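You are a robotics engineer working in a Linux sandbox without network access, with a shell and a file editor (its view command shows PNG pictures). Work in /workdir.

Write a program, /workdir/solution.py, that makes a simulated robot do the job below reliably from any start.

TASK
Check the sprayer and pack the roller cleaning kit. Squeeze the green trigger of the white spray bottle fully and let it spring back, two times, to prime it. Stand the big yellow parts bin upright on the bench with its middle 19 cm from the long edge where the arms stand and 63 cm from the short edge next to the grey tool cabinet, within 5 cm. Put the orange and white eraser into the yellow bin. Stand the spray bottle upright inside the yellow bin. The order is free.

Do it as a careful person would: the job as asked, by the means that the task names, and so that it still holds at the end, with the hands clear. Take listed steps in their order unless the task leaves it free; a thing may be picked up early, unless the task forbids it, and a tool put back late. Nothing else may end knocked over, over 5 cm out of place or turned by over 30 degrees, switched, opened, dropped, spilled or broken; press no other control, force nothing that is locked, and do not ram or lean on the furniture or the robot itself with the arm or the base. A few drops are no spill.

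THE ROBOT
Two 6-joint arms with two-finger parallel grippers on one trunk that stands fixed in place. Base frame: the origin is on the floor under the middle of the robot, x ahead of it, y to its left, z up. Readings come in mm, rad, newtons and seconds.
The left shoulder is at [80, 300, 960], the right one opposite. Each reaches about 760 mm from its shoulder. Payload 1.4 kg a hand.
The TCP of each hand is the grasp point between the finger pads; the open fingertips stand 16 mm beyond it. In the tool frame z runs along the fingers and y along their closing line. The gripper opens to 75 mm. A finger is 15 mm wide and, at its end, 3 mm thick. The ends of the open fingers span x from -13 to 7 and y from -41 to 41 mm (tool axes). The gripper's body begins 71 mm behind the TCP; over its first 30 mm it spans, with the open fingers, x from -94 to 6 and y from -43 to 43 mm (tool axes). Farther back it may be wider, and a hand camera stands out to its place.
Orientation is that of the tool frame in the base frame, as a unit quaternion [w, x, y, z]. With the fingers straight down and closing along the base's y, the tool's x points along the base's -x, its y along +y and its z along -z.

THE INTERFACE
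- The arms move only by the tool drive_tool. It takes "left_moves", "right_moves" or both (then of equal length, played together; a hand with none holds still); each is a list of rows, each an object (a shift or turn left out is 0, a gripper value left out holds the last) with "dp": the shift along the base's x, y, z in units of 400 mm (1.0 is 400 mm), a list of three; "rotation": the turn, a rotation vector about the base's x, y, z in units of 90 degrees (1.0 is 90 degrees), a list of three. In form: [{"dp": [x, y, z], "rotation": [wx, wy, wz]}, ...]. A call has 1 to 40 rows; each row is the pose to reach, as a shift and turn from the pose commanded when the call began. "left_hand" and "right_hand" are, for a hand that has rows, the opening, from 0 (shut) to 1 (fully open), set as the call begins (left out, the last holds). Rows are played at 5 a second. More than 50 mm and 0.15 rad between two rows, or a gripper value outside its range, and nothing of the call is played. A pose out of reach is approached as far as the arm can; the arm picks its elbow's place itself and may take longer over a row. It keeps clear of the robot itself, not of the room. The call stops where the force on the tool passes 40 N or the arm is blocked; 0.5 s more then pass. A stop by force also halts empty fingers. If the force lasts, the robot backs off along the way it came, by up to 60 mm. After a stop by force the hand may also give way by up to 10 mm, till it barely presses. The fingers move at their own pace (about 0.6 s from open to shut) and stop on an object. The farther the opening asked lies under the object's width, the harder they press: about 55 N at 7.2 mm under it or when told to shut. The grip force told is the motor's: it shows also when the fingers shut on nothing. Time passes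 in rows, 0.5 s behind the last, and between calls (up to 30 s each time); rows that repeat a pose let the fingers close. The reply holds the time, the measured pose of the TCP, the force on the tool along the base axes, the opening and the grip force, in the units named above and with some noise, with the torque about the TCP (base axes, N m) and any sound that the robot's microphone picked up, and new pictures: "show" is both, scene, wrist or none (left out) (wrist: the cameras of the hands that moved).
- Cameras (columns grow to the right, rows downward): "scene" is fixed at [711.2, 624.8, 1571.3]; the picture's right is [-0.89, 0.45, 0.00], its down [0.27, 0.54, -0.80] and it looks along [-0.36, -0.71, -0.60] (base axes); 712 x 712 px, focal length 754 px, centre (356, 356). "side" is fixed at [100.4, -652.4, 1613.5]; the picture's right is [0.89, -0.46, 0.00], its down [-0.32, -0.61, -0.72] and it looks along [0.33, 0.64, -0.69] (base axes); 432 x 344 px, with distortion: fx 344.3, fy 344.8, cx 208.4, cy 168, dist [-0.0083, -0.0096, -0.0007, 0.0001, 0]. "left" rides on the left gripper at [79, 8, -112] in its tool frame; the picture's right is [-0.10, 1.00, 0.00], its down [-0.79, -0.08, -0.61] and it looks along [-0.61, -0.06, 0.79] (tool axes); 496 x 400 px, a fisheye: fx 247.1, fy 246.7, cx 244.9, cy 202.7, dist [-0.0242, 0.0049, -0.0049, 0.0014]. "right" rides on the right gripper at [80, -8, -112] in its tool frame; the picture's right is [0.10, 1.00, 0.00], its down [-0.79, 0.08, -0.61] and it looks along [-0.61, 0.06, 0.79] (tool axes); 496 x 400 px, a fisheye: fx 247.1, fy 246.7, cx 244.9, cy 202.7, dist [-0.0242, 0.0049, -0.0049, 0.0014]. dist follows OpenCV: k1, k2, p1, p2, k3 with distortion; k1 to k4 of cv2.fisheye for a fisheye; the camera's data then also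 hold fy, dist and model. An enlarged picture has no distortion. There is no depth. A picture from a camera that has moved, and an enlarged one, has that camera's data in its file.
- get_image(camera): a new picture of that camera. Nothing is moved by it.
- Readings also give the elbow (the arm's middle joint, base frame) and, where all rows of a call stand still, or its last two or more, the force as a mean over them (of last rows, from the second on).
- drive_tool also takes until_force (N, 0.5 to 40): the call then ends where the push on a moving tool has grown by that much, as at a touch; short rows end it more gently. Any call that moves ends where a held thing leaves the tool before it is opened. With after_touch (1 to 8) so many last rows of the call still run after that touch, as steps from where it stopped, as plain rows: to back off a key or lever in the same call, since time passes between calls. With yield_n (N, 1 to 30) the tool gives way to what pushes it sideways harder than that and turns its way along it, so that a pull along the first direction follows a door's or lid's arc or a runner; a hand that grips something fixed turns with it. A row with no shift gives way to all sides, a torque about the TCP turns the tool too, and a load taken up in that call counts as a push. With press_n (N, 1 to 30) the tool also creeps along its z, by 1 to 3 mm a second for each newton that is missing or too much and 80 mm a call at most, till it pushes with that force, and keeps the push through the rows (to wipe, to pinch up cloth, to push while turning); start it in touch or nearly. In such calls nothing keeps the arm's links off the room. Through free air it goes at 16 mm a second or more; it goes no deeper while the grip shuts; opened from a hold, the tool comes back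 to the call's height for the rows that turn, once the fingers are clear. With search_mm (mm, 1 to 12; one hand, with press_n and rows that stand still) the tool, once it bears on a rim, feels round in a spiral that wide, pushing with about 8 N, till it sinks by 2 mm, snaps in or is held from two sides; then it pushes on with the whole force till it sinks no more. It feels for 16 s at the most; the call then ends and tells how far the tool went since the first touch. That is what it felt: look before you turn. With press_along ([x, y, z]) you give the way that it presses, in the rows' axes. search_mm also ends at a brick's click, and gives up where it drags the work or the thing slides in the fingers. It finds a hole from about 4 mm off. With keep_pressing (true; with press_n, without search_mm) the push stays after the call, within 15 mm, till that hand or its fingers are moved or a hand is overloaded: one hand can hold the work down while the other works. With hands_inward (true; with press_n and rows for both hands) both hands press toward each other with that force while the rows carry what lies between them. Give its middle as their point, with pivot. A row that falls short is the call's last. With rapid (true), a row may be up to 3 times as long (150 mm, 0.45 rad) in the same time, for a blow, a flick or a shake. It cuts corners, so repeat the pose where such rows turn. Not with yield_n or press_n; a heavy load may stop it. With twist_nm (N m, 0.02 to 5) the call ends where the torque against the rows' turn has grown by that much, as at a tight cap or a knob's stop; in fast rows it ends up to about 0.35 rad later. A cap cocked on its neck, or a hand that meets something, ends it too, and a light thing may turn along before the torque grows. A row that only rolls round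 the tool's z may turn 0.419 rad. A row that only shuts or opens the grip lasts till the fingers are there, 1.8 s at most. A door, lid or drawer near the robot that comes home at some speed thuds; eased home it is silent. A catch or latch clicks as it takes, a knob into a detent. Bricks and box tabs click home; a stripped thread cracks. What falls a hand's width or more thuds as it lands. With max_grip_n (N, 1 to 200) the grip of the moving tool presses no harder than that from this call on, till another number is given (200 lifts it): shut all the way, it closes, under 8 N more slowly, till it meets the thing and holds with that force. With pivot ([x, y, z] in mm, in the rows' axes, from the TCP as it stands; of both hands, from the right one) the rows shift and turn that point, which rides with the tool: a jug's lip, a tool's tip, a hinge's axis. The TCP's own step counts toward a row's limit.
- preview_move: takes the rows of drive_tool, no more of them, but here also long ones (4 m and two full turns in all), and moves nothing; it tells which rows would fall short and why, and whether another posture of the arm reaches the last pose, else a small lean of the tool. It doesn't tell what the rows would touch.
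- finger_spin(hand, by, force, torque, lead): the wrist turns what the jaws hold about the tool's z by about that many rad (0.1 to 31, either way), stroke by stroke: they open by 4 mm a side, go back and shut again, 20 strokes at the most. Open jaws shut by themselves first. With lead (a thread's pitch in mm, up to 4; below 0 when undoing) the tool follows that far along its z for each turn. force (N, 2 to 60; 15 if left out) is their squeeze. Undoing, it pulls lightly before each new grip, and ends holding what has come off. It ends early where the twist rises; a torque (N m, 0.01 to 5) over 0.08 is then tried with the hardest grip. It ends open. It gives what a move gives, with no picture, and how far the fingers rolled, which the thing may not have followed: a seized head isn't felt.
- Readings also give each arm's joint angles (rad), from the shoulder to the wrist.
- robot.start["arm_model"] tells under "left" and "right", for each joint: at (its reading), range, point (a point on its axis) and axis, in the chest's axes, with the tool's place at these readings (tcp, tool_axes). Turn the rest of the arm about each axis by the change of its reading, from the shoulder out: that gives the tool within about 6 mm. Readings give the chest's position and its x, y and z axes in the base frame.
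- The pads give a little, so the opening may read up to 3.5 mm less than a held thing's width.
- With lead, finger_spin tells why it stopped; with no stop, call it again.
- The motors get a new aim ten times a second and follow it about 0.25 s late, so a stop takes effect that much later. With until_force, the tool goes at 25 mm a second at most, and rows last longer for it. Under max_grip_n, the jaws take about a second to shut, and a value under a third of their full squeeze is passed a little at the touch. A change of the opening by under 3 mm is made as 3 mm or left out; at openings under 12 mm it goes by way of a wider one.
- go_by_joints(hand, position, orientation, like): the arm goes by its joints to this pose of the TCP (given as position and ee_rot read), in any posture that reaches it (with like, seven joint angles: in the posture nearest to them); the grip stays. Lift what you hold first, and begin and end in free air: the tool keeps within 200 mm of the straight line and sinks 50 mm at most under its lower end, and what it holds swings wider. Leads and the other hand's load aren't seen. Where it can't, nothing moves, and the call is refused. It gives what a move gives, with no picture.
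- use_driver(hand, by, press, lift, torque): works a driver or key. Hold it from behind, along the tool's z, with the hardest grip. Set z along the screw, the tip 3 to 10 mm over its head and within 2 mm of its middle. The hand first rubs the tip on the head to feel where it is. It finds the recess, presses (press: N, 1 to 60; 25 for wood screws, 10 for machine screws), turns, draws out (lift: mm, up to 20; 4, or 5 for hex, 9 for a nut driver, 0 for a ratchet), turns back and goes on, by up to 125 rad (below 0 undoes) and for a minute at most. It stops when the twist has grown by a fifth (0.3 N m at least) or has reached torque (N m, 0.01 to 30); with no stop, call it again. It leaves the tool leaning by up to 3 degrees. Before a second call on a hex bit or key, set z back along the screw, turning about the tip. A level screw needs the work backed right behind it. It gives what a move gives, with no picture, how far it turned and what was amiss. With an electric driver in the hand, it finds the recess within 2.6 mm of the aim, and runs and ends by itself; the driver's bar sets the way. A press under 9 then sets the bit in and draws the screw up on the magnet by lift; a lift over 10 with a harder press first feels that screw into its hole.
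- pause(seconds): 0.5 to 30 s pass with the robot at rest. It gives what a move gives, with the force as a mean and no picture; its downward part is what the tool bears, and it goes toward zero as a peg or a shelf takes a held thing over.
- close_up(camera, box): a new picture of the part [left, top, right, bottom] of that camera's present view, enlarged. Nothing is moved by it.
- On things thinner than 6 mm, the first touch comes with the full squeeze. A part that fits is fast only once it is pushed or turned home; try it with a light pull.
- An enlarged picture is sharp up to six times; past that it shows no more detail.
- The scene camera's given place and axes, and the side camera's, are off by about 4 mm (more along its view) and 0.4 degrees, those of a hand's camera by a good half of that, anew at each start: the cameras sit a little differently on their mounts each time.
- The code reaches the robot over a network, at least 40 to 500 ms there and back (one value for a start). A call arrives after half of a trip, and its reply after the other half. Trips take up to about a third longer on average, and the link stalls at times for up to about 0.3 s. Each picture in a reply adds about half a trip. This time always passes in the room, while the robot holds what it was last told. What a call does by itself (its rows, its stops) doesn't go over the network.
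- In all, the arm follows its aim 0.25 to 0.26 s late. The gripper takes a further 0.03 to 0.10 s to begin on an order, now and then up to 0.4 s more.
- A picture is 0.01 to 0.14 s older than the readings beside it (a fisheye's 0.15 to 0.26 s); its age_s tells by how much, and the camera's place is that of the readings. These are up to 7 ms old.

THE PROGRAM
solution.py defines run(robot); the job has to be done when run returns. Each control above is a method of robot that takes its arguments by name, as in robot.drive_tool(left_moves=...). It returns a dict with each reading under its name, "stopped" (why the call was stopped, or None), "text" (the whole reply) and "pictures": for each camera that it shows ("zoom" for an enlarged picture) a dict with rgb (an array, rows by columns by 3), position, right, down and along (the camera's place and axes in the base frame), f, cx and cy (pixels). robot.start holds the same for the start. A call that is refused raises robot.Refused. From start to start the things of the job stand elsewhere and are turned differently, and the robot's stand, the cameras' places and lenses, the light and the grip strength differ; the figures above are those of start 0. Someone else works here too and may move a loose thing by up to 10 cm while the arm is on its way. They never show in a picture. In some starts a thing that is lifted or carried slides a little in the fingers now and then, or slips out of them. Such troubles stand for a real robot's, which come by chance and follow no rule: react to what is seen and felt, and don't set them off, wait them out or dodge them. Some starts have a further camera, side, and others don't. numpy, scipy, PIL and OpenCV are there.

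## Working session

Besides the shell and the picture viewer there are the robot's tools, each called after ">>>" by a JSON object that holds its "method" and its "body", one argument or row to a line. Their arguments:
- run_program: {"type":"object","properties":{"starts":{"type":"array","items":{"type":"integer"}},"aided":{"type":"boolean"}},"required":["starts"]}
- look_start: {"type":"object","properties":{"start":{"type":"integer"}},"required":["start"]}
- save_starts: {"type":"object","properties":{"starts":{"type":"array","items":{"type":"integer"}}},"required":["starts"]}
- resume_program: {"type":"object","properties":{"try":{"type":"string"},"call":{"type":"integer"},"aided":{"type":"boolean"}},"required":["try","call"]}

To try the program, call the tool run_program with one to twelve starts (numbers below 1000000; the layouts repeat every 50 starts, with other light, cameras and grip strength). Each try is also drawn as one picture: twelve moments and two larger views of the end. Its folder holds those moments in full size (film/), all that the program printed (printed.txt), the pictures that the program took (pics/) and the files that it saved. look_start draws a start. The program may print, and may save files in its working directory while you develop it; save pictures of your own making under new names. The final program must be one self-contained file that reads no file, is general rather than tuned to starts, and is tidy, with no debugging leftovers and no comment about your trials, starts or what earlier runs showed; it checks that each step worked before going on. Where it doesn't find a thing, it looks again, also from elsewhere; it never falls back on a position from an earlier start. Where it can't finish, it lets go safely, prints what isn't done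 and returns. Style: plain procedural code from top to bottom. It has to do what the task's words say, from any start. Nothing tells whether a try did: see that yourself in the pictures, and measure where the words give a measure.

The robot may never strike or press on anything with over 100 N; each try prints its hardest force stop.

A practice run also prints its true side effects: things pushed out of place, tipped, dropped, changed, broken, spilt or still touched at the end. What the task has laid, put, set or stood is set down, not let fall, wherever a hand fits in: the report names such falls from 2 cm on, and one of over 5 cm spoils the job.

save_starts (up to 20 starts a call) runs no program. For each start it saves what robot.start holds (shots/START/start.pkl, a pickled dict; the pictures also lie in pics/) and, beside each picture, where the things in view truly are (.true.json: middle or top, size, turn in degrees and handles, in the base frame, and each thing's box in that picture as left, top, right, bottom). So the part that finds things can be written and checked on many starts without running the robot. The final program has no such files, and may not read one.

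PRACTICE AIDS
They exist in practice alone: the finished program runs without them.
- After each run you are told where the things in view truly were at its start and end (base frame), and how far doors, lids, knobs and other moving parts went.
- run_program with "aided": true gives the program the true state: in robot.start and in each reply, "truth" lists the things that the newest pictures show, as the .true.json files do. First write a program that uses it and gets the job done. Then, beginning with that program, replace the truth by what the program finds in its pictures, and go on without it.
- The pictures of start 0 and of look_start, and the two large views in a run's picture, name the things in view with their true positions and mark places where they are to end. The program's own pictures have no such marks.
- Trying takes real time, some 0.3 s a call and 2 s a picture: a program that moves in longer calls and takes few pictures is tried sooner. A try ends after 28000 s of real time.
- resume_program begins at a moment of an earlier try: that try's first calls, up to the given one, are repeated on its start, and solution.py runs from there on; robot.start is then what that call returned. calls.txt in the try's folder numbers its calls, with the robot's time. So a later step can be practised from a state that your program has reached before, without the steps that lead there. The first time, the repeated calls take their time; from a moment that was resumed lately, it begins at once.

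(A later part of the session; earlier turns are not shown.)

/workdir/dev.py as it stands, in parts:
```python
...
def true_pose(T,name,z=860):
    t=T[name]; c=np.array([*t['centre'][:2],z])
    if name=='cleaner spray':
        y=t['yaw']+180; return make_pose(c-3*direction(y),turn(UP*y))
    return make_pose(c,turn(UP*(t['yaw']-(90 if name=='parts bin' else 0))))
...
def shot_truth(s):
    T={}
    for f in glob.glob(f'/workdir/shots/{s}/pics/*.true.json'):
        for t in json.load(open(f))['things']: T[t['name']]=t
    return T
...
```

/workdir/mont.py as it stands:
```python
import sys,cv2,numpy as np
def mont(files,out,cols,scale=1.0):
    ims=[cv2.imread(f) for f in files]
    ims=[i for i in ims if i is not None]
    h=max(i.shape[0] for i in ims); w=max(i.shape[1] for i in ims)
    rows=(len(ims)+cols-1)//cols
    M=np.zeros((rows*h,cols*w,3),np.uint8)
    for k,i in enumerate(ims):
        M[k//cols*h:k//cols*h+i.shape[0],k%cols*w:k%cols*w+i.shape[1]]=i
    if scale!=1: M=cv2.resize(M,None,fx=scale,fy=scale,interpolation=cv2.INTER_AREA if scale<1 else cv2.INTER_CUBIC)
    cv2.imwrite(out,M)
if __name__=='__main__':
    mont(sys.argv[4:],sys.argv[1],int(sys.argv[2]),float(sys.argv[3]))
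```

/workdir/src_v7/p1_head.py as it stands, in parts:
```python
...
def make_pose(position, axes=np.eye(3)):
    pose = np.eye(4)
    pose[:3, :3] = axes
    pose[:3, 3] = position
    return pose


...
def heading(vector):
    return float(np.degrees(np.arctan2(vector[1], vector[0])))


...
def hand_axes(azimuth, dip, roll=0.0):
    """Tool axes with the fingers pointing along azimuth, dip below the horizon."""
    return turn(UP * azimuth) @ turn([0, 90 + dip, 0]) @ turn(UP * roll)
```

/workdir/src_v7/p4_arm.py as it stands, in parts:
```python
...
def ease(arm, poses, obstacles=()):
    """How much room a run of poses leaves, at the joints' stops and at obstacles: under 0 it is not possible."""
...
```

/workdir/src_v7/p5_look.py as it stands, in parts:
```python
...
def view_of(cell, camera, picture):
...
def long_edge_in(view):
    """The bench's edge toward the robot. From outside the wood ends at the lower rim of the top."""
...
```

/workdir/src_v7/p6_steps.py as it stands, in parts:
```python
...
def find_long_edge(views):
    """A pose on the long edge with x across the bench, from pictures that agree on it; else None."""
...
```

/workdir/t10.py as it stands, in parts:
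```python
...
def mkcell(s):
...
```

View /workdir/runs/031_start43/film.png

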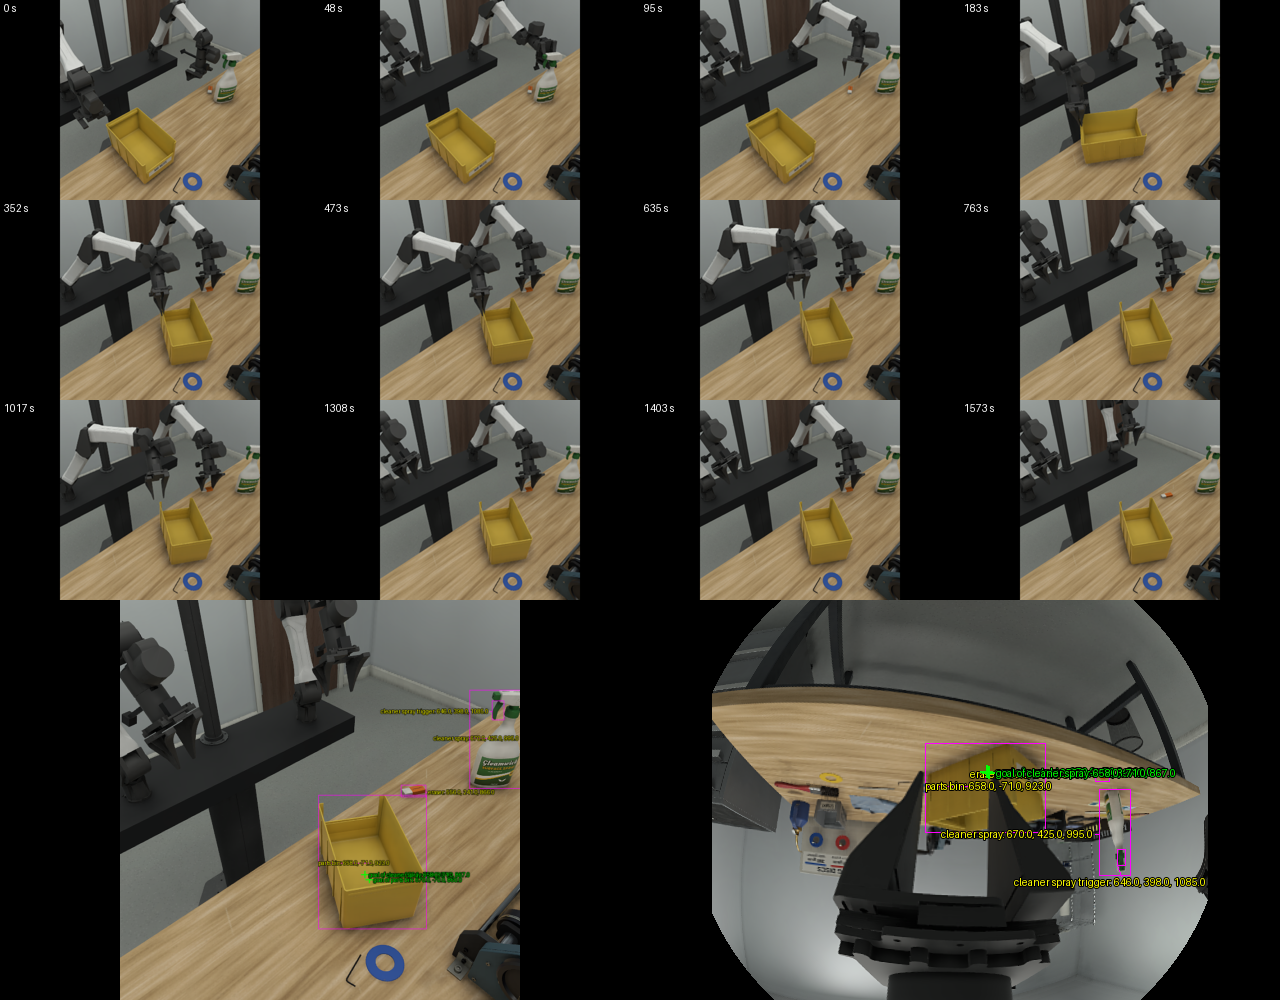

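View /workdir/runs/031_start46/film.png

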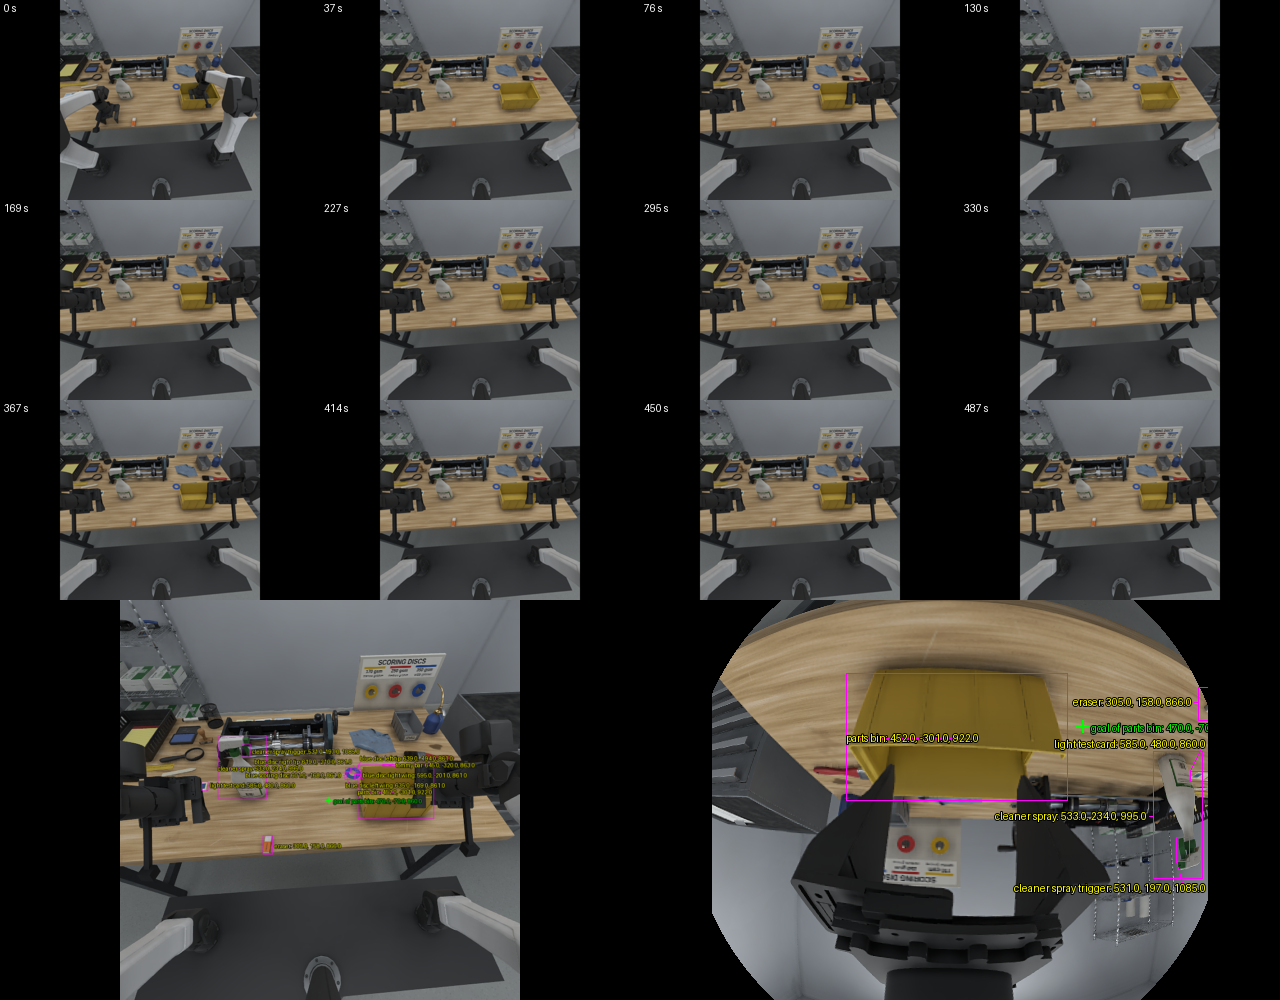

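```bash
cd /workdir
cat geo.py; cat dev.py; ls runs/031_start46/pics | head -40
```

```text
import dev,sys,inspect,io,contextlib
from t10 import *
from multiprocessing import Pool
dev.note_begin=lambda c:None
STARTS=[pickle.load(open(f'shots/{s}/start.pkl','rb')) for s in range(32) if s!=28]
for st in STARTS: st['pictures']={c:{'rgb':None} for c in st['pictures']}
PTS={n:m['edges'][::3,0] for n,m in MODELS.items()}
PTS['sprayer']=np.vstack([PTS['sprayer'][::4]]+[ring(52,29,z,.8) for z in(0,30,60,100)])
STEPS=('get_ready','find_goal','park_sprayer','prime_sprayer','take_eraser','move_bin','lay_eraser','inspect_bin','pack_sprayer','free_hand')
W={}
def phase():
    f=sys._getframe(); names=[]
    while f: names.append(f.f_code.co_name); f=f.f_back
    step=next((n for n in names if n in STEPS),'?')
    return step+'.'+next((n for n in('travel','take','set_down','carry','withdraw','leave_sprayer','home_in','reach_for') if n in names),'')
def log(key,v):
    if v<W['worst'].get(key,(999,))[0]: W['worst'][key]=(v,)
def balls(h):
    tool,pts,_=forward(W['arms'][h],W['q'][h])
    return np.vstack([apply(tool,HAND_BALLS[:,:3]),np.linspace(pts[2],pts[3],6),apply(tool,[(0,0,0)])]),np.r_[HAND_BALLS[:,3],[38]*5,46,25]
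class Robot:
    class Refused(Exception): pass
    def reply(s,**k):
        r=dict(stopped=None,**k)
        for h in W['q']:
            q=np.zeros(7); q[JOINTS]=W['q'][h]; t=W['tool'][h]; x,y,z,w=Rotation.from_matrix(t[:3,:3]).as_quat()
            r.update({h+'_joint angles':q,h+'_position':t[:3,3],h+'_ee_rot':[w,x,y,z],h+'_opening':W['open'][h]})
        return r
    def drive_tool(s,**k):
        h='left' if 'left_moves' in k else 'right'; o='right' if h=='left' else 'left'; T=W['things']; ph=phase()
        if h+'_hand' in k:
            W['open'][h]=k[h+'_hand']*75
            if W['open'][h]>0: W['held'][h]=None; return s.reply()
            n,g=W['target'][h]
            if any(g is t for t in TRIGGER_GRIPS): W['open'][h]=52; return s.reply(heard='click')
            W['open'][h]={'bin':2.9,'sprayer':32.7,'eraser':21 if abs(g[1,1])>.5 else 61}[n]; W['held'][h]=(n,np.linalg.inv(W['tool'][h])@T[n]); return s.reply()
        c=W['cmd'][h]
        for m in k[h+'_moves']:
            t=W['cmd'][h]=make_pose(c[:3,3]+400*np.array(m['dp']),turn(90*np.array(m['rotation']))@c[:3,:3])
            held=W['held'][h]
            if held:
                p=t@held[1]; floor=860+3.5*(held[0]!='bin' and is_inside(np.linalg.inv(T['bin'])@p))
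                t=shifted(t,UP*max(0,floor-p[2,3])); T[held[0]]=t@held[1]
                if 'set_down' in ph and p[2,3]<862: log((ph,'edge'),p[0,3]-W['edge']-{'bin':70,'sprayer':45,'eraser':20}[held[0]])
            q,sl=inverse(W['arms'][h],t,W['q'][h]); W['q'][h]=q; W['tool'][h]=t; log((ph,'slack'),sl*6 if sl>=0 else -1-np.linalg.norm((forward(W['arms'][h],q)[0]-t)[:3,3]))
            tgt=W['target'][h][0] if ph.split('.')[1]!='travel' and W['target'][h] else None
            fing=apply(t,np.array(FINGER_POINTS)-np.outer(np.sign(np.array(FINGER_POINTS)[:,1]),[0,(75-W['open'][h])/2,0]))
            for n in('bin','sprayer'):
                g=clearance(W['arms'][h],q,[(MODELS[n],T[n])]) if True else 0
                g=(distance_to(MODELS[n],T[n],balls(h)[0][:-1])-balls(h)[1][:-1]).min()
                if n!=tgt: g=min(g,distance_to(MODELS[n],T[n],fing).min())
                if not(held and held[0]==n): log((ph,'hand-'+n),g)
            if held:
                P=apply(T[held[0]],PTS[held[0]])
                for n in T:
                    if n!=held[0]:
                        Q=P[P[:,2]>872] if n=='bin' and is_inside(np.linalg.inv(T['bin'])@T[held[0]]) else P
                        if len(Q): log((ph,held[0]+'-'+n),min(distance_to(MODELS[n],T[n],Q).min(),999 if n=='bin' else distance_to(MODELS[held[0]],T[held[0]],apply(T[n],PTS[n])).min()))
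                B,R=balls(o); log((ph,held[0]+'-otherarm'),(distance_to(MODELS[held[0]],T[held[0]],B)-R).min())
            (A,Ra),(B,Rb)=balls(h),balls(o); log((ph,'arms'),(np.linalg.norm(A[:,None]-B,axis=2)-Ra[:,None]-Rb).min())
        return s.reply()
name_of=lambda m:[n for n in MODELS if MODELS[n] is m][0]
dev.braced=lambda a,p,l:p; dev.DROOP=0.; dev.white_balance=lambda r:1; dev.view_of=lambda *a:None
dev.look=lambda cell,c,*a:{'position':apply(W['tool'].get(c,np.eye(4)),[79,0,-112]),'tool':W['tool'].get(c)}; dev.look_closely=dev.look
dev.spot_with=lambda cell,c,n,r:(nudged(W['things'][n],np.r_[W['rng'].normal(0,4,2),0,0,0,W['rng'].normal(0,2)],np.zeros(3)),.95)
dev.fit_near=lambda v,m,*a:(W['things'][name_of(m)],.95); dev.search=dev.fit_near
dev.find_long_edge=lambda v:make_pose([W['edge']+W['rng'].normal(3,3),0,860]); dev.trued=lambda v,*a:v; dev.measure_mount=lambda *a:True; dev.trigger_pulled=lambda *a:0
dev.short_edge_in=lambda v,b:(np.array([500,W['sy']-850+W['rng'].normal(-4,7),860.]),np.array([1.,0,0]),30)
_reach=dev.reach_for
def _r(cell,h,n,g,*a): W['target'][h]=(n,g); W['count'][n]=W['count'].get(n,0)+1; return _reach(cell,h,n,g,*a)
dev.reach_for=_r
STANDS=[(460,100),(460,150),(460,200),(460,250),(510,100),(510,150),(510,200),(510,250),(560,150),(560,200),(560,250),(560,300),(610,250),(610,300)]
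def one(seed):
    r=np.random.default_rng(seed); W.clear(); st=STARTS[r.integers(len(STARTS))]; arms={h:read_arm(st,h) for h in('left','right')}
    q={h:np.array(st[h+'_joint angles'])[JOINTS] for h in arms}
    if seed<0 or seed>=100000:
        c=mkcell(seed-100000); st=STARTS[seed-100000-(seed>100028)]; arms=c['arms']; q={h:np.array(st[h+'_joint angles'])[JOINTS] for h in arms}
        sx,sy=c['true']+[-60,220]; T=c['places']
    else:
      sx,sy=STANDS[seed%len(STANDS)]
      def P(x,y,yaw): return make_pose([sx+x,sy+y,860],turn(UP*yaw))
      while True:
        b=P(r.uniform(-55,85),r.uniform(-545,-305),r.choice([0,90,180,270])+r.uniform(-4,4)); s=P(r.uniform(-45,130),r.uniform(-45,230),r.uniform(0,360)); e=P(r.uniform(-112,55),r.uniform(-115,155),r.uniform(0,360))
        T={'bin':b,'sprayer':s,'eraser':e}; D=lambda p,y:np.hypot(p[0,3]-80,p[1,3]-y)
        if level_gap(s,e)>85 and apply(b,box(-116,116,-74,74,0,1))[:,0].min()>sx-155 and distance_to(BIN,b,[e[:3,3]]).min()>40 and distance_to(BIN,b,[s[:3,3]]).min()>60 and D(s,300)<590 and D(e,300)<575 and D(b,-300)<545 and all(free_room(arms[h],q[h],[(BIN,b),(SPRAYER,s)])>4 for h in arms): break
    W.update(rng=r,arms=arms,q=q,things=dict(T),edge=sx-130,sy=sy,worst={},count={},open=dict.fromkeys(arms,75.),held=dict.fromkeys(arms),target=dict.fromkeys(arms))
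    W['tool']={h:forward(arms[h],q[h])[0] for h in arms}; W['cmd']=dict(W['tool'])
    first=min(free_room(arms[h],q[h],[(BIN,T['bin']),(SPRAYER,T['sprayer'])]) for h in arms)
    rb=Robot(); rb.start={**st,**rb.reply()}; out=io.StringIO()
    with contextlib.redirect_stdout(out): dev.run(rb)
    return dict(seed=seed,stand=(int(sx),int(sy)),T=T,out=out.getvalue(),worst=W['worst'],count=W['count'],first=first,miss=np.linalg.norm(W['things']['bin'][:2,3]-[sx+60,sy-220]))
KNOWN={('get_ready.','slack'):4,('lay_eraser.set_down','eraser-bin'):9,('lay_eraser.set_down','hand-bin'):1,('lay_eraser.withdraw','hand-bin'):-2,('move_bin.reach_for','hand-bin'):5,('move_bin.withdraw','hand-bin'):5,**{(a+b,'hand-sprayer'):-5 for a in('pack_sprayer','park_sprayer') for b in('.reach_for','.leave_sprayer')}}
def desc(r): return '%d %s '%(r['seed'],r['stand'])+' '.join('%s(%.0f,%.0f,%.0f)'%(n[0],*p[:2,3],heading(p[:3,0])) for n,p in r['T'].items())
def report(R,lim=12):
    for r in R:
        if not r['out'].startswith('Done'): print(desc(r),sorted(set(l[:60] for l in r['out'].splitlines())))
    print('miss max by stand',{s:round(max(r['miss'] for r in R if r['stand']==s)) for s in sorted({r['stand'] for r in R})})
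    for n in MODELS: print(n,'grips',np.bincount([r['count'].get(n,0) for r in R]),end=' ')
    print()
    for k in sorted({k for r in R for k in r['worst']}):
        V=sorted((r['worst'][k][0],r['seed'],r['stand']) for r in R if k in r['worst'])
        if V[0][0]<KNOWN.get(k,lim): print(*k,'n<%d: %d/%d med %.0f:'%(lim,sum(v[0]<lim for v in V),len(V),V[len(V)//2][0]),' '.join('%.0f@%d%s'%(v[0],v[1]%100000,str(v[2]).replace(' ','')) for v in V[:3] if v[0]<lim))
if __name__=='__main__':
    seeds=[100000+s for s in range(32) if s!=28] if sys.argv[1]=='real' else range(int(sys.argv[1]),int(sys.argv[2]))
    with Pool(2) as p: R=p.map(one,seeds,1)
    pickle.dump(R,open('geo_%s.pkl'%sys.argv[1],'wb')); report(R)
import pickle,cv2,numpy as np,glob,json,os
for f in sorted(glob.glob('/workdir/src/p[0-9]*.py')): exec(compile(open(f).read(),f,'exec'))
def true_pose(T,name,z=860):
    t=T[name]; c=np.array([*t['centre'][:2],z])
    if name=='cleaner spray':
        y=t['yaw']+180; return make_pose(c-3*direction(y),turn(UP*y))
    return make_pose(c,turn(UP*(t['yaw']-(90 if name=='parts bin' else 0))))
def toolpose(r,h):
    q=r[h+'_ee_rot']; return make_pose(r[h+'_position'],Rotation.from_quat([q[1],q[2],q[3],q[0]]).as_matrix())
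def draw(view,model,pose,k=1,crop=True,txt='',size=360):
    im=view['rgb'][:,:,::-1].copy()
    pts,pix,nrm=outline(view,model,pose)
    if crop:
        m=apply(pose,model['middle']); c=project(view,m); h=1.3*model['radius']/pixel_size(view,m)
        k=size/(2*h); A=np.array([[k,0,size/2-k*c[0]],[0,k,size/2-k*c[1]]]); im=cv2.warpAffine(im,A,(size,size),flags=cv2.INTER_CUBIC); pix=pix*k+A[:,2]
    for p in pix: cv2.circle(im,tuple(int(round(x*8)) for x in p),6,(255,0,255),-1,cv2.LINE_AA,3)
    cv2.putText(im,txt,(3,14),0,0.5,(0,255,255),1)
    return im
def grid(ims,out,cols):
    h=max(i.shape[0] for i in ims); w=max(i.shape[1] for i in ims)
    M=np.zeros(((len(ims)+cols-1)//cols*h,cols*w,3),np.uint8)
    for k,i in enumerate(ims): M[k//cols*h:k//cols*h+i.shape[0],k%cols*w:k%cols*w+i.shape[1]]=i
    cv2.imwrite(out,M)
def shot_truth(s):
    T={}
    for f in glob.glob(f'/workdir/shots/{s}/pics/*.true.json'):
        for t in json.load(open(f))['things']: T[t['name']]=t
    return T
np.set_printoptions(precision=1,suppress=True,linewidth=200)
def note(*a): pass
_inbin=note_keep=note_seat=note_move=note_picture=note_fit=note_look=note_rest=note
def logview(l):
    h=l['name']
    if h in('left','right'):
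        tool=toolpose(l['r'],h); v=make_view(l['pic'],l.get('gains',np.ones(3,np.float32)),tool,l['r'][h+'_opening']); v['position']+=tool[:3,:3]@l['mounts'][h]
        return v
    return make_view(l['pic'],l.get('gains',np.ones(3,np.float32)))
def bottle_truth(T):
    b,t=T['cleaner spray'],T['cleaner spray trigger']
    y=unit(np.array(t['axis'],float)); d=np.array(t['pivot'])-b['centre']; d-=y*(d@y)
    a=unit(d); c=np.cross(y,a)
    for s in (1,-1):
        ang=np.arctan2(33,113); z=a*np.cos(ang)+s*c*np.sin(ang); x=a*np.sin(ang)-s*c*np.cos(ang)
        if s==1 or z[2]>best[2,2]: best=np.array([x,np.cross(z,x),z]).T
    return make_pose(np.array(b['centre'])-best@[3,0,135],best)
000_left.json
000_left.png
000_right.json
000_right.png
000_scene.json
000_scene.png
001_scene.json
001_scene.png
002_scene.json
002_scene.png
003_zoom.json
003_zoom.png
009_zoom.json
009_zoom.png
011_scene.json
011_scene.png
013_left.json
013_left.png
017_right.json
017_right.png
019_scene.json
019_scene.png
021_left.json
021_left.png
025_right.json
025_right.png
027_scene.json
027_scene.png
029_left.json
029_left.png
033_right.json
033_right.png
035_scene.json
035_scene.png
037_left.json
037_left.png
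041_right.json
041_right.png
043_scene.json
043_scene.png
```

>>> {"method": "save_starts", "body": {
  "starts": [32,33,34,35,36,37,38,39,40,41,42,43,44,45,46,47,48,49]
}}

```text
shots/32: start.pkl, pics/000_scene.true.json, pics/000_right.true.json, pics/000_left.true.json, pics/000_side.true.json
shots/33: start.pkl, pics/000_scene.true.json, pics/000_right.true.json, pics/000_left.true.json, pics/000_side.true.json
shots/34: start.pkl, pics/000_scene.true.json, pics/000_right.true.json, pics/000_left.true.json, pics/000_side.true.json
shots/35: start.pkl, pics/000_scene.true.json, pics/000_right.true.json, pics/000_left.true.json, pics/000_side.true.json
shots/36: start.pkl, pics/000_scene.true.json, pics/000_right.true.json, pics/000_left.true.json, pics/000_side.true.json
shots/37: start.pkl, pics/000_scene.true.json, pics/000_right.true.json, pics/000_left.true.json, pics/000_side.true.json
shots/38: start.pkl, pics/000_scene.true.json, pics/000_right.true.json, pics/000_left.true.json, pics/000_side.true.json
shots/39: start.pkl, pics/000_scene.true.json, pics/000_right.true.json, pics/000_left.true.json, pics/000_side.true.json
shots/40: start.pkl, pics/000_scene.true.json, pics/000_right.true.json, pics/000_left.true.json, pics/000_side.true.json
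shots/41: start.pkl, pics/000_scene.true.json, pics/000_right.true.json, pics/000_left.true.json, pics/000_side.true.json
shots/42: start.pkl, pics/000_scene.true.json, pics/000_right.true.json, pics/000_left.true.json, pics/000_side.true.json
shots/43: start.pkl, pics/000_scene.true.json, pics/000_right.true.json, pics/000_left.true.json, pics/000_side.true.json
shots/44: start.pkl, pics/000_scene.true.json, pics/000_right.true.json, pics/000_left.true.json, pics/000_side.true.json
shots/45: start.pkl, pics/000_scene.true.json, pics/000_right.true.json, pics/000_left.true.json, pics/000_side.true.json
shots/46: start.pkl, pics/000_scene.true.json, pics/000_right.true.json, pics/000_left.true.json
shots/47: start.pkl, pics/000_scene.true.json, pics/000_right.true.json, pics/000_left.true.json, pics/000_side.true.json
shots/48: start.pkl, pics/000_scene.true.json, pics/000_right.true.json, pics/000_left.true.json, pics/000_side.true.json
shots/49: start.pkl, pics/000_scene.true.json, pics/000_right.true.json, pics/000_left.true.json, pics/000_side.true.json
```

```bash
cd /workdir; cat t10.py; cat > t60.py <<'E'
from dev import *
import collections
C=collections.Counter()
for s in range(50):
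    if s==28: continue
    T=shot_truth(s); st=pickle.load(open(f'shots/{s}/start.pkl','rb'))
    w=T['workbench front strip']; c=w.get('top') or w.get('centre')
    sx,sy=c[:2]; C[(sx,sy)]+=1
    def rel(n):
        if n not in T: return '-'
        p=true_pose(T,n); return '(%4.0f,%4.0f,%4.0f)'%(p[0,3]-sx,p[1,3]-sy,heading(p[:3,0]))
    print(s,int(sx),int(sy),w.get('yaw'),'bin',rel('parts bin'),'spr',rel('cleaner spray'),'er',rel('eraser'),'cam',np.round(st['pictures']['scene']['position']).astype(int),'side' in st['pictures'],np.round(st['chest position']).astype(int))
print(sorted(C.items()))
E
python3 t60.py
```

```text
from dev import *
import time
def mkcell(s):
    start=pickle.load(open(f'shots/{s}/start.pkl','rb')); T=shot_truth(s)
    class R: pass
    R.start=start; hands=('left','right')
    cell={"robot":R,"now":start,"arms":{h:read_arm(start,h) for h in hands},"mounts":{h:np.zeros(3) for h in hands},'gains':{c:white_balance(p['rgb']) for c,p in start['pictures'].items()}}
    k=[n for n in T if 'strip' in n][0]; sx,sy=(T[k].get('centre') or T[k]['top'])[:2]
    cell['goal']=packing_place(cell,np.array([sx+60,sy-220,860.])); cell['true']=np.array([sx+60,sy-220]); cell['edge']=sx-130; cell['bench']=make_pose([sx-130,0,860])
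    cell['places']={'bin':true_pose(T,'parts bin'),'sprayer':true_pose(T,'cleaner spray'),'eraser':true_pose(T,'eraser')}
    return cell
if __name__=='__main__':
  import dev
  for s in range(20):
    cell=mkcell(s); b=find_long_edge([view_of(cell,c,p) for c,p in cell['robot'].start['pictures'].items()]); t=time.time()
    out='%2d edge %4.1f %4.1f'%(s,b[0,3]-cell['edge'],heading(b[:3,0]))
    out+=' spr %.0f work %.0f'%(easiest(cell,'sprayer',END_GRIPS+SIDE_GRIPS,SPRAYER_STOPS)[1],working_room(cell,cell['places']['sprayer']))
    cell['places'].pop('sprayer')
    g,r=easiest(cell,'eraser',ERASER_GRIPS,ERASER_STOPS); out+=' eraser %.0f #%d'%(r,[i for i,x in enumerate(ERASER_GRIPS) if x is g][0])
    for k in range(4):
        if bin_is_placed(cell): break
        msg=[]; dev.note=lambda *a: msg.append(a)
        g,way=plan_bin_move(cell); cell['places']['bin']=way[-1]
        out+=' | %.0f g%d %.0f>%.0f'%(msg[-1][-1],[i for i,x in enumerate(WALL_GRIPS) if x is g][0],heading(way[0][:3,0]),heading(way[-1][:3,0]))
    print(out,'pack %.0f'%packing_room(cell,way[-1]),'lay',[round(ease(cell['arms']['left'],[way[-1]@p],[(BIN,way[-1])])) for p in (BIN_APPROACH,ERASER_GATE,ERASER_LAY)],'nearer %.0f'%np.linalg.norm(cell['goal'][:2,3]-cell['true']),'%.1fs'%(time.time()-t))
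0 460 150 -90.0 bin (  11,-380, -88) spr (  96, 107, 105) er ( -11, 105,-153) cam [ 711  625 1571] True [  0   0 960]
1 510 150 -90.0 bin (  20,-420,-180) spr ( 125, 130, -17) er (  -5,  69, 156) cam [  250 -1012  1701] True [  0   0 960]
2 510 100 -90.0 bin ( -35,-440,  92) spr ( 103, 136,-172) er ( -50, -52, -55) cam [ 239  472 1751] True [  0   0 960]
3 510 150 -90.0 bin (  22,-399,-179) spr ( 122, 157,-106) er ( -63, -41, 149) cam [ 886 -215 1797] True [  0   0 960]
4 460 150 -90.0 bin (  -1,-379,   1) spr (  71, 178,-167) er ( -16,  49, -43) cam [1305 -240 1896] True [  0   0 960]
5 510 150 -90.0 bin ( -51,-373,  91) spr (  28, 197, 120) er ( -30,  46, 134) cam [ 334  773 1568] True [  0   0 960]
6 510 150 -90.0 bin (  22,-367,  -1) spr ( -38, 128,  72) er (  31, -59, -29) cam [1160  -20 1538] True [  0   0 960]
7 510 150 -90.0 bin (  20,-420,-180) spr (  18, 105,-156) er ( -29, -33, -13) cam [ 843 -952 1737] True [  0   0 960]
8 510 150 -90.0 bin (   1,-407,-179) spr (  32, 136, -69) er ( -73,  40,-143) cam [ 899 -398 1720] True [  0   0 960]
9 510 100 -90.0 bin (  20,-420,-180) spr (  36,   8,  63) er ( -92,-107, -63) cam [ 534  542 1741] True [  0   0 960]
10 510 150 -90.0 bin (  79,-323, -89) spr (  15, 161,-137) er (  18,  -4, 177) cam [ 966 -334 1670] True [  0   0 960]
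11 510 150 -90.0 bin (   7,-497, -91) spr ( 115,   4,-172) er ( -92,  59, -78) cam [  24 -804 2009] True [  0   0 960]
12 510 150 -90.0 bin (  25,-534,-180) spr (  -7,  48, 124) er (-108,   1, -60) cam [ -28 -563 1739] True [  0   0 960]
13 510 100 -90.0 bin ( -44,-351,   0) spr (  58, 220,   5) er ( -66, 148,-136) cam [ 687 -745 1529] True [  0   0 960]
14 510 150 -90.0 bin (  20,-420,-180) spr ( 117, -33,-148) er (-106, 103, -56) cam [ 986 -519 1501] True [  0   0 960]
15 460 150 -90.0 bin (  20,-420,-180) spr (  -1,  70,  82) er ( -78, -40, 128) cam [ 821  150 1795] True [  0   0 960]
16 460 150 -90.0 bin ( -21,-460,-179) spr ( 122, -20, 137) er ( -57,  61,  31) cam [1043  291 1540] True [  0   0 960]
17 510 200 -90.0 bin (  23,-518,  89) spr ( -18,  86,  34) er (  16,   1,  -3) cam [1233 -764 1708] True [  0   0 960]
18 510 200 -90.0 bin (  64,-492, -93) spr (  83, 103, -48) er (-106, -78,  -4) cam [ -64 -715 2051] True [  0   0 960]
19 460 200 -90.0 bin (  70,-443, -90) spr (  37, 118,  19) er ( -78,  79, 138) cam [ 924 -552 1522] True [  0   0 960]
20 610 250 -90.0 bin ( -34,-457,  -2) spr ( -19,  31, 180) er (  17, -56, -24) cam [ 470 -504 1790] True [  0   0 960]
21 510 200 -90.0 bin (   0,-334,-178) spr (  12, 182,  38) er ( -56,  16,-140) cam [1008 -410 1520] True [  0   0 960]
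22 510 150 -90.0 bin ( -42,-308, -89) spr (   9, 185, -57) er ( -88, -69,-164) cam [  59 -450 1806] True [  0   0 960]
23 510 150 -90.0 bin ( -17,-433,  -2) spr (  91, 116, -30) er (  51, -30, 138) cam [ 727 -804 1524] True [  0   0 960]
24 460 150 -90.0 bin (  44,-429,   0) spr ( -37,  95,  -8) er ( -31, -15,  35) cam [ 419 -830 1574] True [  0   0 960]
25 460 200 -90.0 bin ( -20,-483, -91) spr (  22,  91,-123) er (  45, -11, 152) cam [1094   58 1554] True [  0   0 960]
26 510 150 -90.0 bin (  16,-471,   1) spr ( 126, 148,-123) er (  45,  -4, 130) cam [ 182 -628 1645] True [  0   0 960]
27 460 200 -90.0 bin (  20,-420,-180) spr ( 126,  56,  44) er ( -39, -31,-168) cam [ 980  -48 1682] True [  0   0 960]
29 460 150 -90.0 bin (  35,-409,  89) spr ( -21, 118, 145) er ( -64, -25, 175) cam [  41 -668 2099] True [  0   0 960]
30 510 150 -90.0 bin (  14,-416,  88) spr ( 118, 146,  15) er ( -57, 107, 132) cam [ 106 -575 1648] True [  0   0 960]
31 460 200 -90.0 bin (  20,-420,-180) spr ( 116, -22, -64) er (   8,   9,  52) cam [ 727  505 1652] True [  0   0 960]
32 510 150 -90.0 bin (  22,-409,   1) spr (  44, 191,-155) er ( -66,  83,  67) cam [ 837 -639 1510] True [  0   0 960]
33 510 150 -90.0 bin (   7,-402,-180) spr (  98,  49,-174) er ( -20,  62, 149) cam [ 944 -194 1731] True [  0   0 960]
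34 510 200 -90.0 bin ( -25,-419, -92) spr (  91,  14, 101) er ( -16,  94, 157) cam [1016  187 1672] True [  0   0 960]
35 510 200 -90.0 bin (  21,-314,   1) spr (  21, 189, -38) er ( -74, -57, 104) cam [1068 -177 1626] True [  0   0 960]
36 510 150 -90.0 bin (  -7,-442, -90) spr (  15,  93,-169) er (   3,   8, -26) cam [ 331 -574 1789] True [  0   0 960]
37 510 150 -90.0 bin (  27,-443,   3) spr ( -21,  63,  26) er (  57, -17,  16) cam [1154 -743 1790] True [  0   0 960]
38 510 150 -90.0 bin (  31,-318,   1) spr (  89,  30, 100) er ( -79, -57,-106) cam [ 126 -417 1743] True [  0   0 960]
39 460 100 -90.0 bin (  20,-420,-180) spr ( 115, 103,  57) er ( -27,  42,-171) cam [ 1983 -1053  2134] True [  0   0 960]
40 610 250 -90.0 bin ( -33,-502,   3) spr (  45, -11, -34) er ( -76,  43,   3) cam [ 178 -931 1797] True [  0   0 960]
41 510 150 -90.0 bin (  -6,-427,  -2) spr (  40, 173,-155) er ( -15, -59,-170) cam [ 1282 -1191  1936] True [  0   0 960]
42 510 150 -90.0 bin (  31,-494,-177) spr ( 125, 125, -34) er (  26,  96,-102) cam [ 203 -574 1726] True [  0   0 960]
43 610 150 -90.0 bin ( -13,-392,  -2) spr (  21, 133,-115) er ( -71, 142, -60) cam [1004 -523 1563] True [  0   0 960]
44 460 150 -90.0 bin (  20,-420,-180) spr (  -6, 132,  91) er ( -19,  25, 168) cam [1171  476 1954] True [  0   0 960]
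45 510 200 -90.0 bin (  20,-420,-180) spr ( 131, 115, 122) er ( -30,  -7,-120) cam [ 536 -496 1783] True [  0   0 960]
46 410 150 -90.0 bin (  42,-451,  89) spr ( 123,  87, -93) er (-105,   8,  -4) cam [  27   -5 1495] False [  0   0 960]
47 510 200 -90.0 bin ( -25,-378,  -2) spr ( 103, 203, -41) er ( -28,  61, 108) cam [ 804 -444 1816] True [  0   0 960]
48 510 150 -90.0 bin (  20,-420,-180) spr (  74, 181, -29) er (  11,  63, -42) cam [ 519 -492 1794] True [  0   0 960]
49 510 150 -90.0 bin ( -38,-482,-179) spr (  70, 114, -26) er ( -80, -33, -84) cam [ 105 -565 1744] True [  0   0 960]
[((410.0, 150.0), 1), ((460.0, 100.0), 1), ((460.0, 150.0), 7), ((460.0, 200.0), 4), ((510.0, 100.0), 3), ((510.0, 150.0), 23), ((510.0, 200.0), 7), ((610.0, 150.0), 1), ((610.0, 250.0), 2)]
```

```bash
cd /workdir; head -40 runs/031_start46/calls.txt | tr '\n' ';'; cat > t61.py <<'E'
from t10 import *
cell=mkcell(46)
for c,p in cell['robot'].start['pictures'].items():
    v=view_of(cell,c,p); print(c,long_edge_in(v))
print(find_long_edge([view_of(cell,c,p) for c,p in cell['robot'].start['pictures'].items()]))
print(cell['robot'].start['left_position'],cell['robot'].start['right_position'])
for along in (-480,-580,-400,-660):
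  print(along,[round(ease(cell['arms']['right'],[cell['bench'] @ make_pose([a, along, 180], hand_axes(-22, 70))])) for a in range(10,-240,-30)])
E
python3 t61.py; python3 mont.py v/m46.png 3 1 runs/031_start46/pics/{000_scene,011_scene,019_scene,013_left,017_right,025_right,033_right,041_right,000_right}.png
```

```text
1 0.3 s get_image;2 0.9 s get_image;3 2.5 s close_up;4 7.7 s drive_tool;5 12.5 s drive_tool;6 15.7 s drive_tool;7 15.8 s close_up;8 19.2 s drive_tool;9 19.3 s get_image;10 21.6 s drive_tool;11 21.8 s get_image;12 24.1 s drive_tool;13 26.5 s drive_tool;14 26.6 s get_image;15 29.0 s drive_tool;16 29.1 s get_image;17 31.4 s drive_tool;18 31.5 s get_image;19 33.8 s drive_tool;20 36.7 s drive_tool;21 36.8 s get_image;22 39.8 s drive_tool;23 39.9 s get_image;24 42.2 s drive_tool;25 42.3 s get_image;26 44.6 s drive_tool;27 46.7 s drive_tool;28 46.9 s get_image;29 49.0 s drive_tool;30 49.1 s get_image;31 51.5 s drive_tool;32 51.6 s get_image;33 53.9 s drive_tool;34 57.5 s drive_tool;35 57.6 s get_image;36 61.2 s drive_tool;37 61.3 s get_image;38 63.5 s drive_tool;39 63.7 s get_image;40 66.0 s drive_tool;scene (array([278.8,  13.2, 860. ]), array([-0.,  1.,  0.]), np.int64(121))
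right None
left (array([280.8, 296.5, 860. ]), array([0., 1., 0.]), np.int64(49))
[[  1.    0.    0.  279.2]
 [ -0.    1.    0.    0. ]
 [  0.    0.    1.  860. ]
 [  0.    0.    0.    1. ]]
[305.8, 299.9, 886.0] [398.1, -300.0, 885.5]
-480 [18, 17, 15, 13, 11, 8, 5, 2, -1]
-580 [14, 14, 14, 13, 12, 10, 8, 6, 4]
-400 [17, 16, 14, 11, 7, 3, -1, -1, -1]
-660 [5, 6, 7, 7, 7, 6, 4, 3, 1]
```

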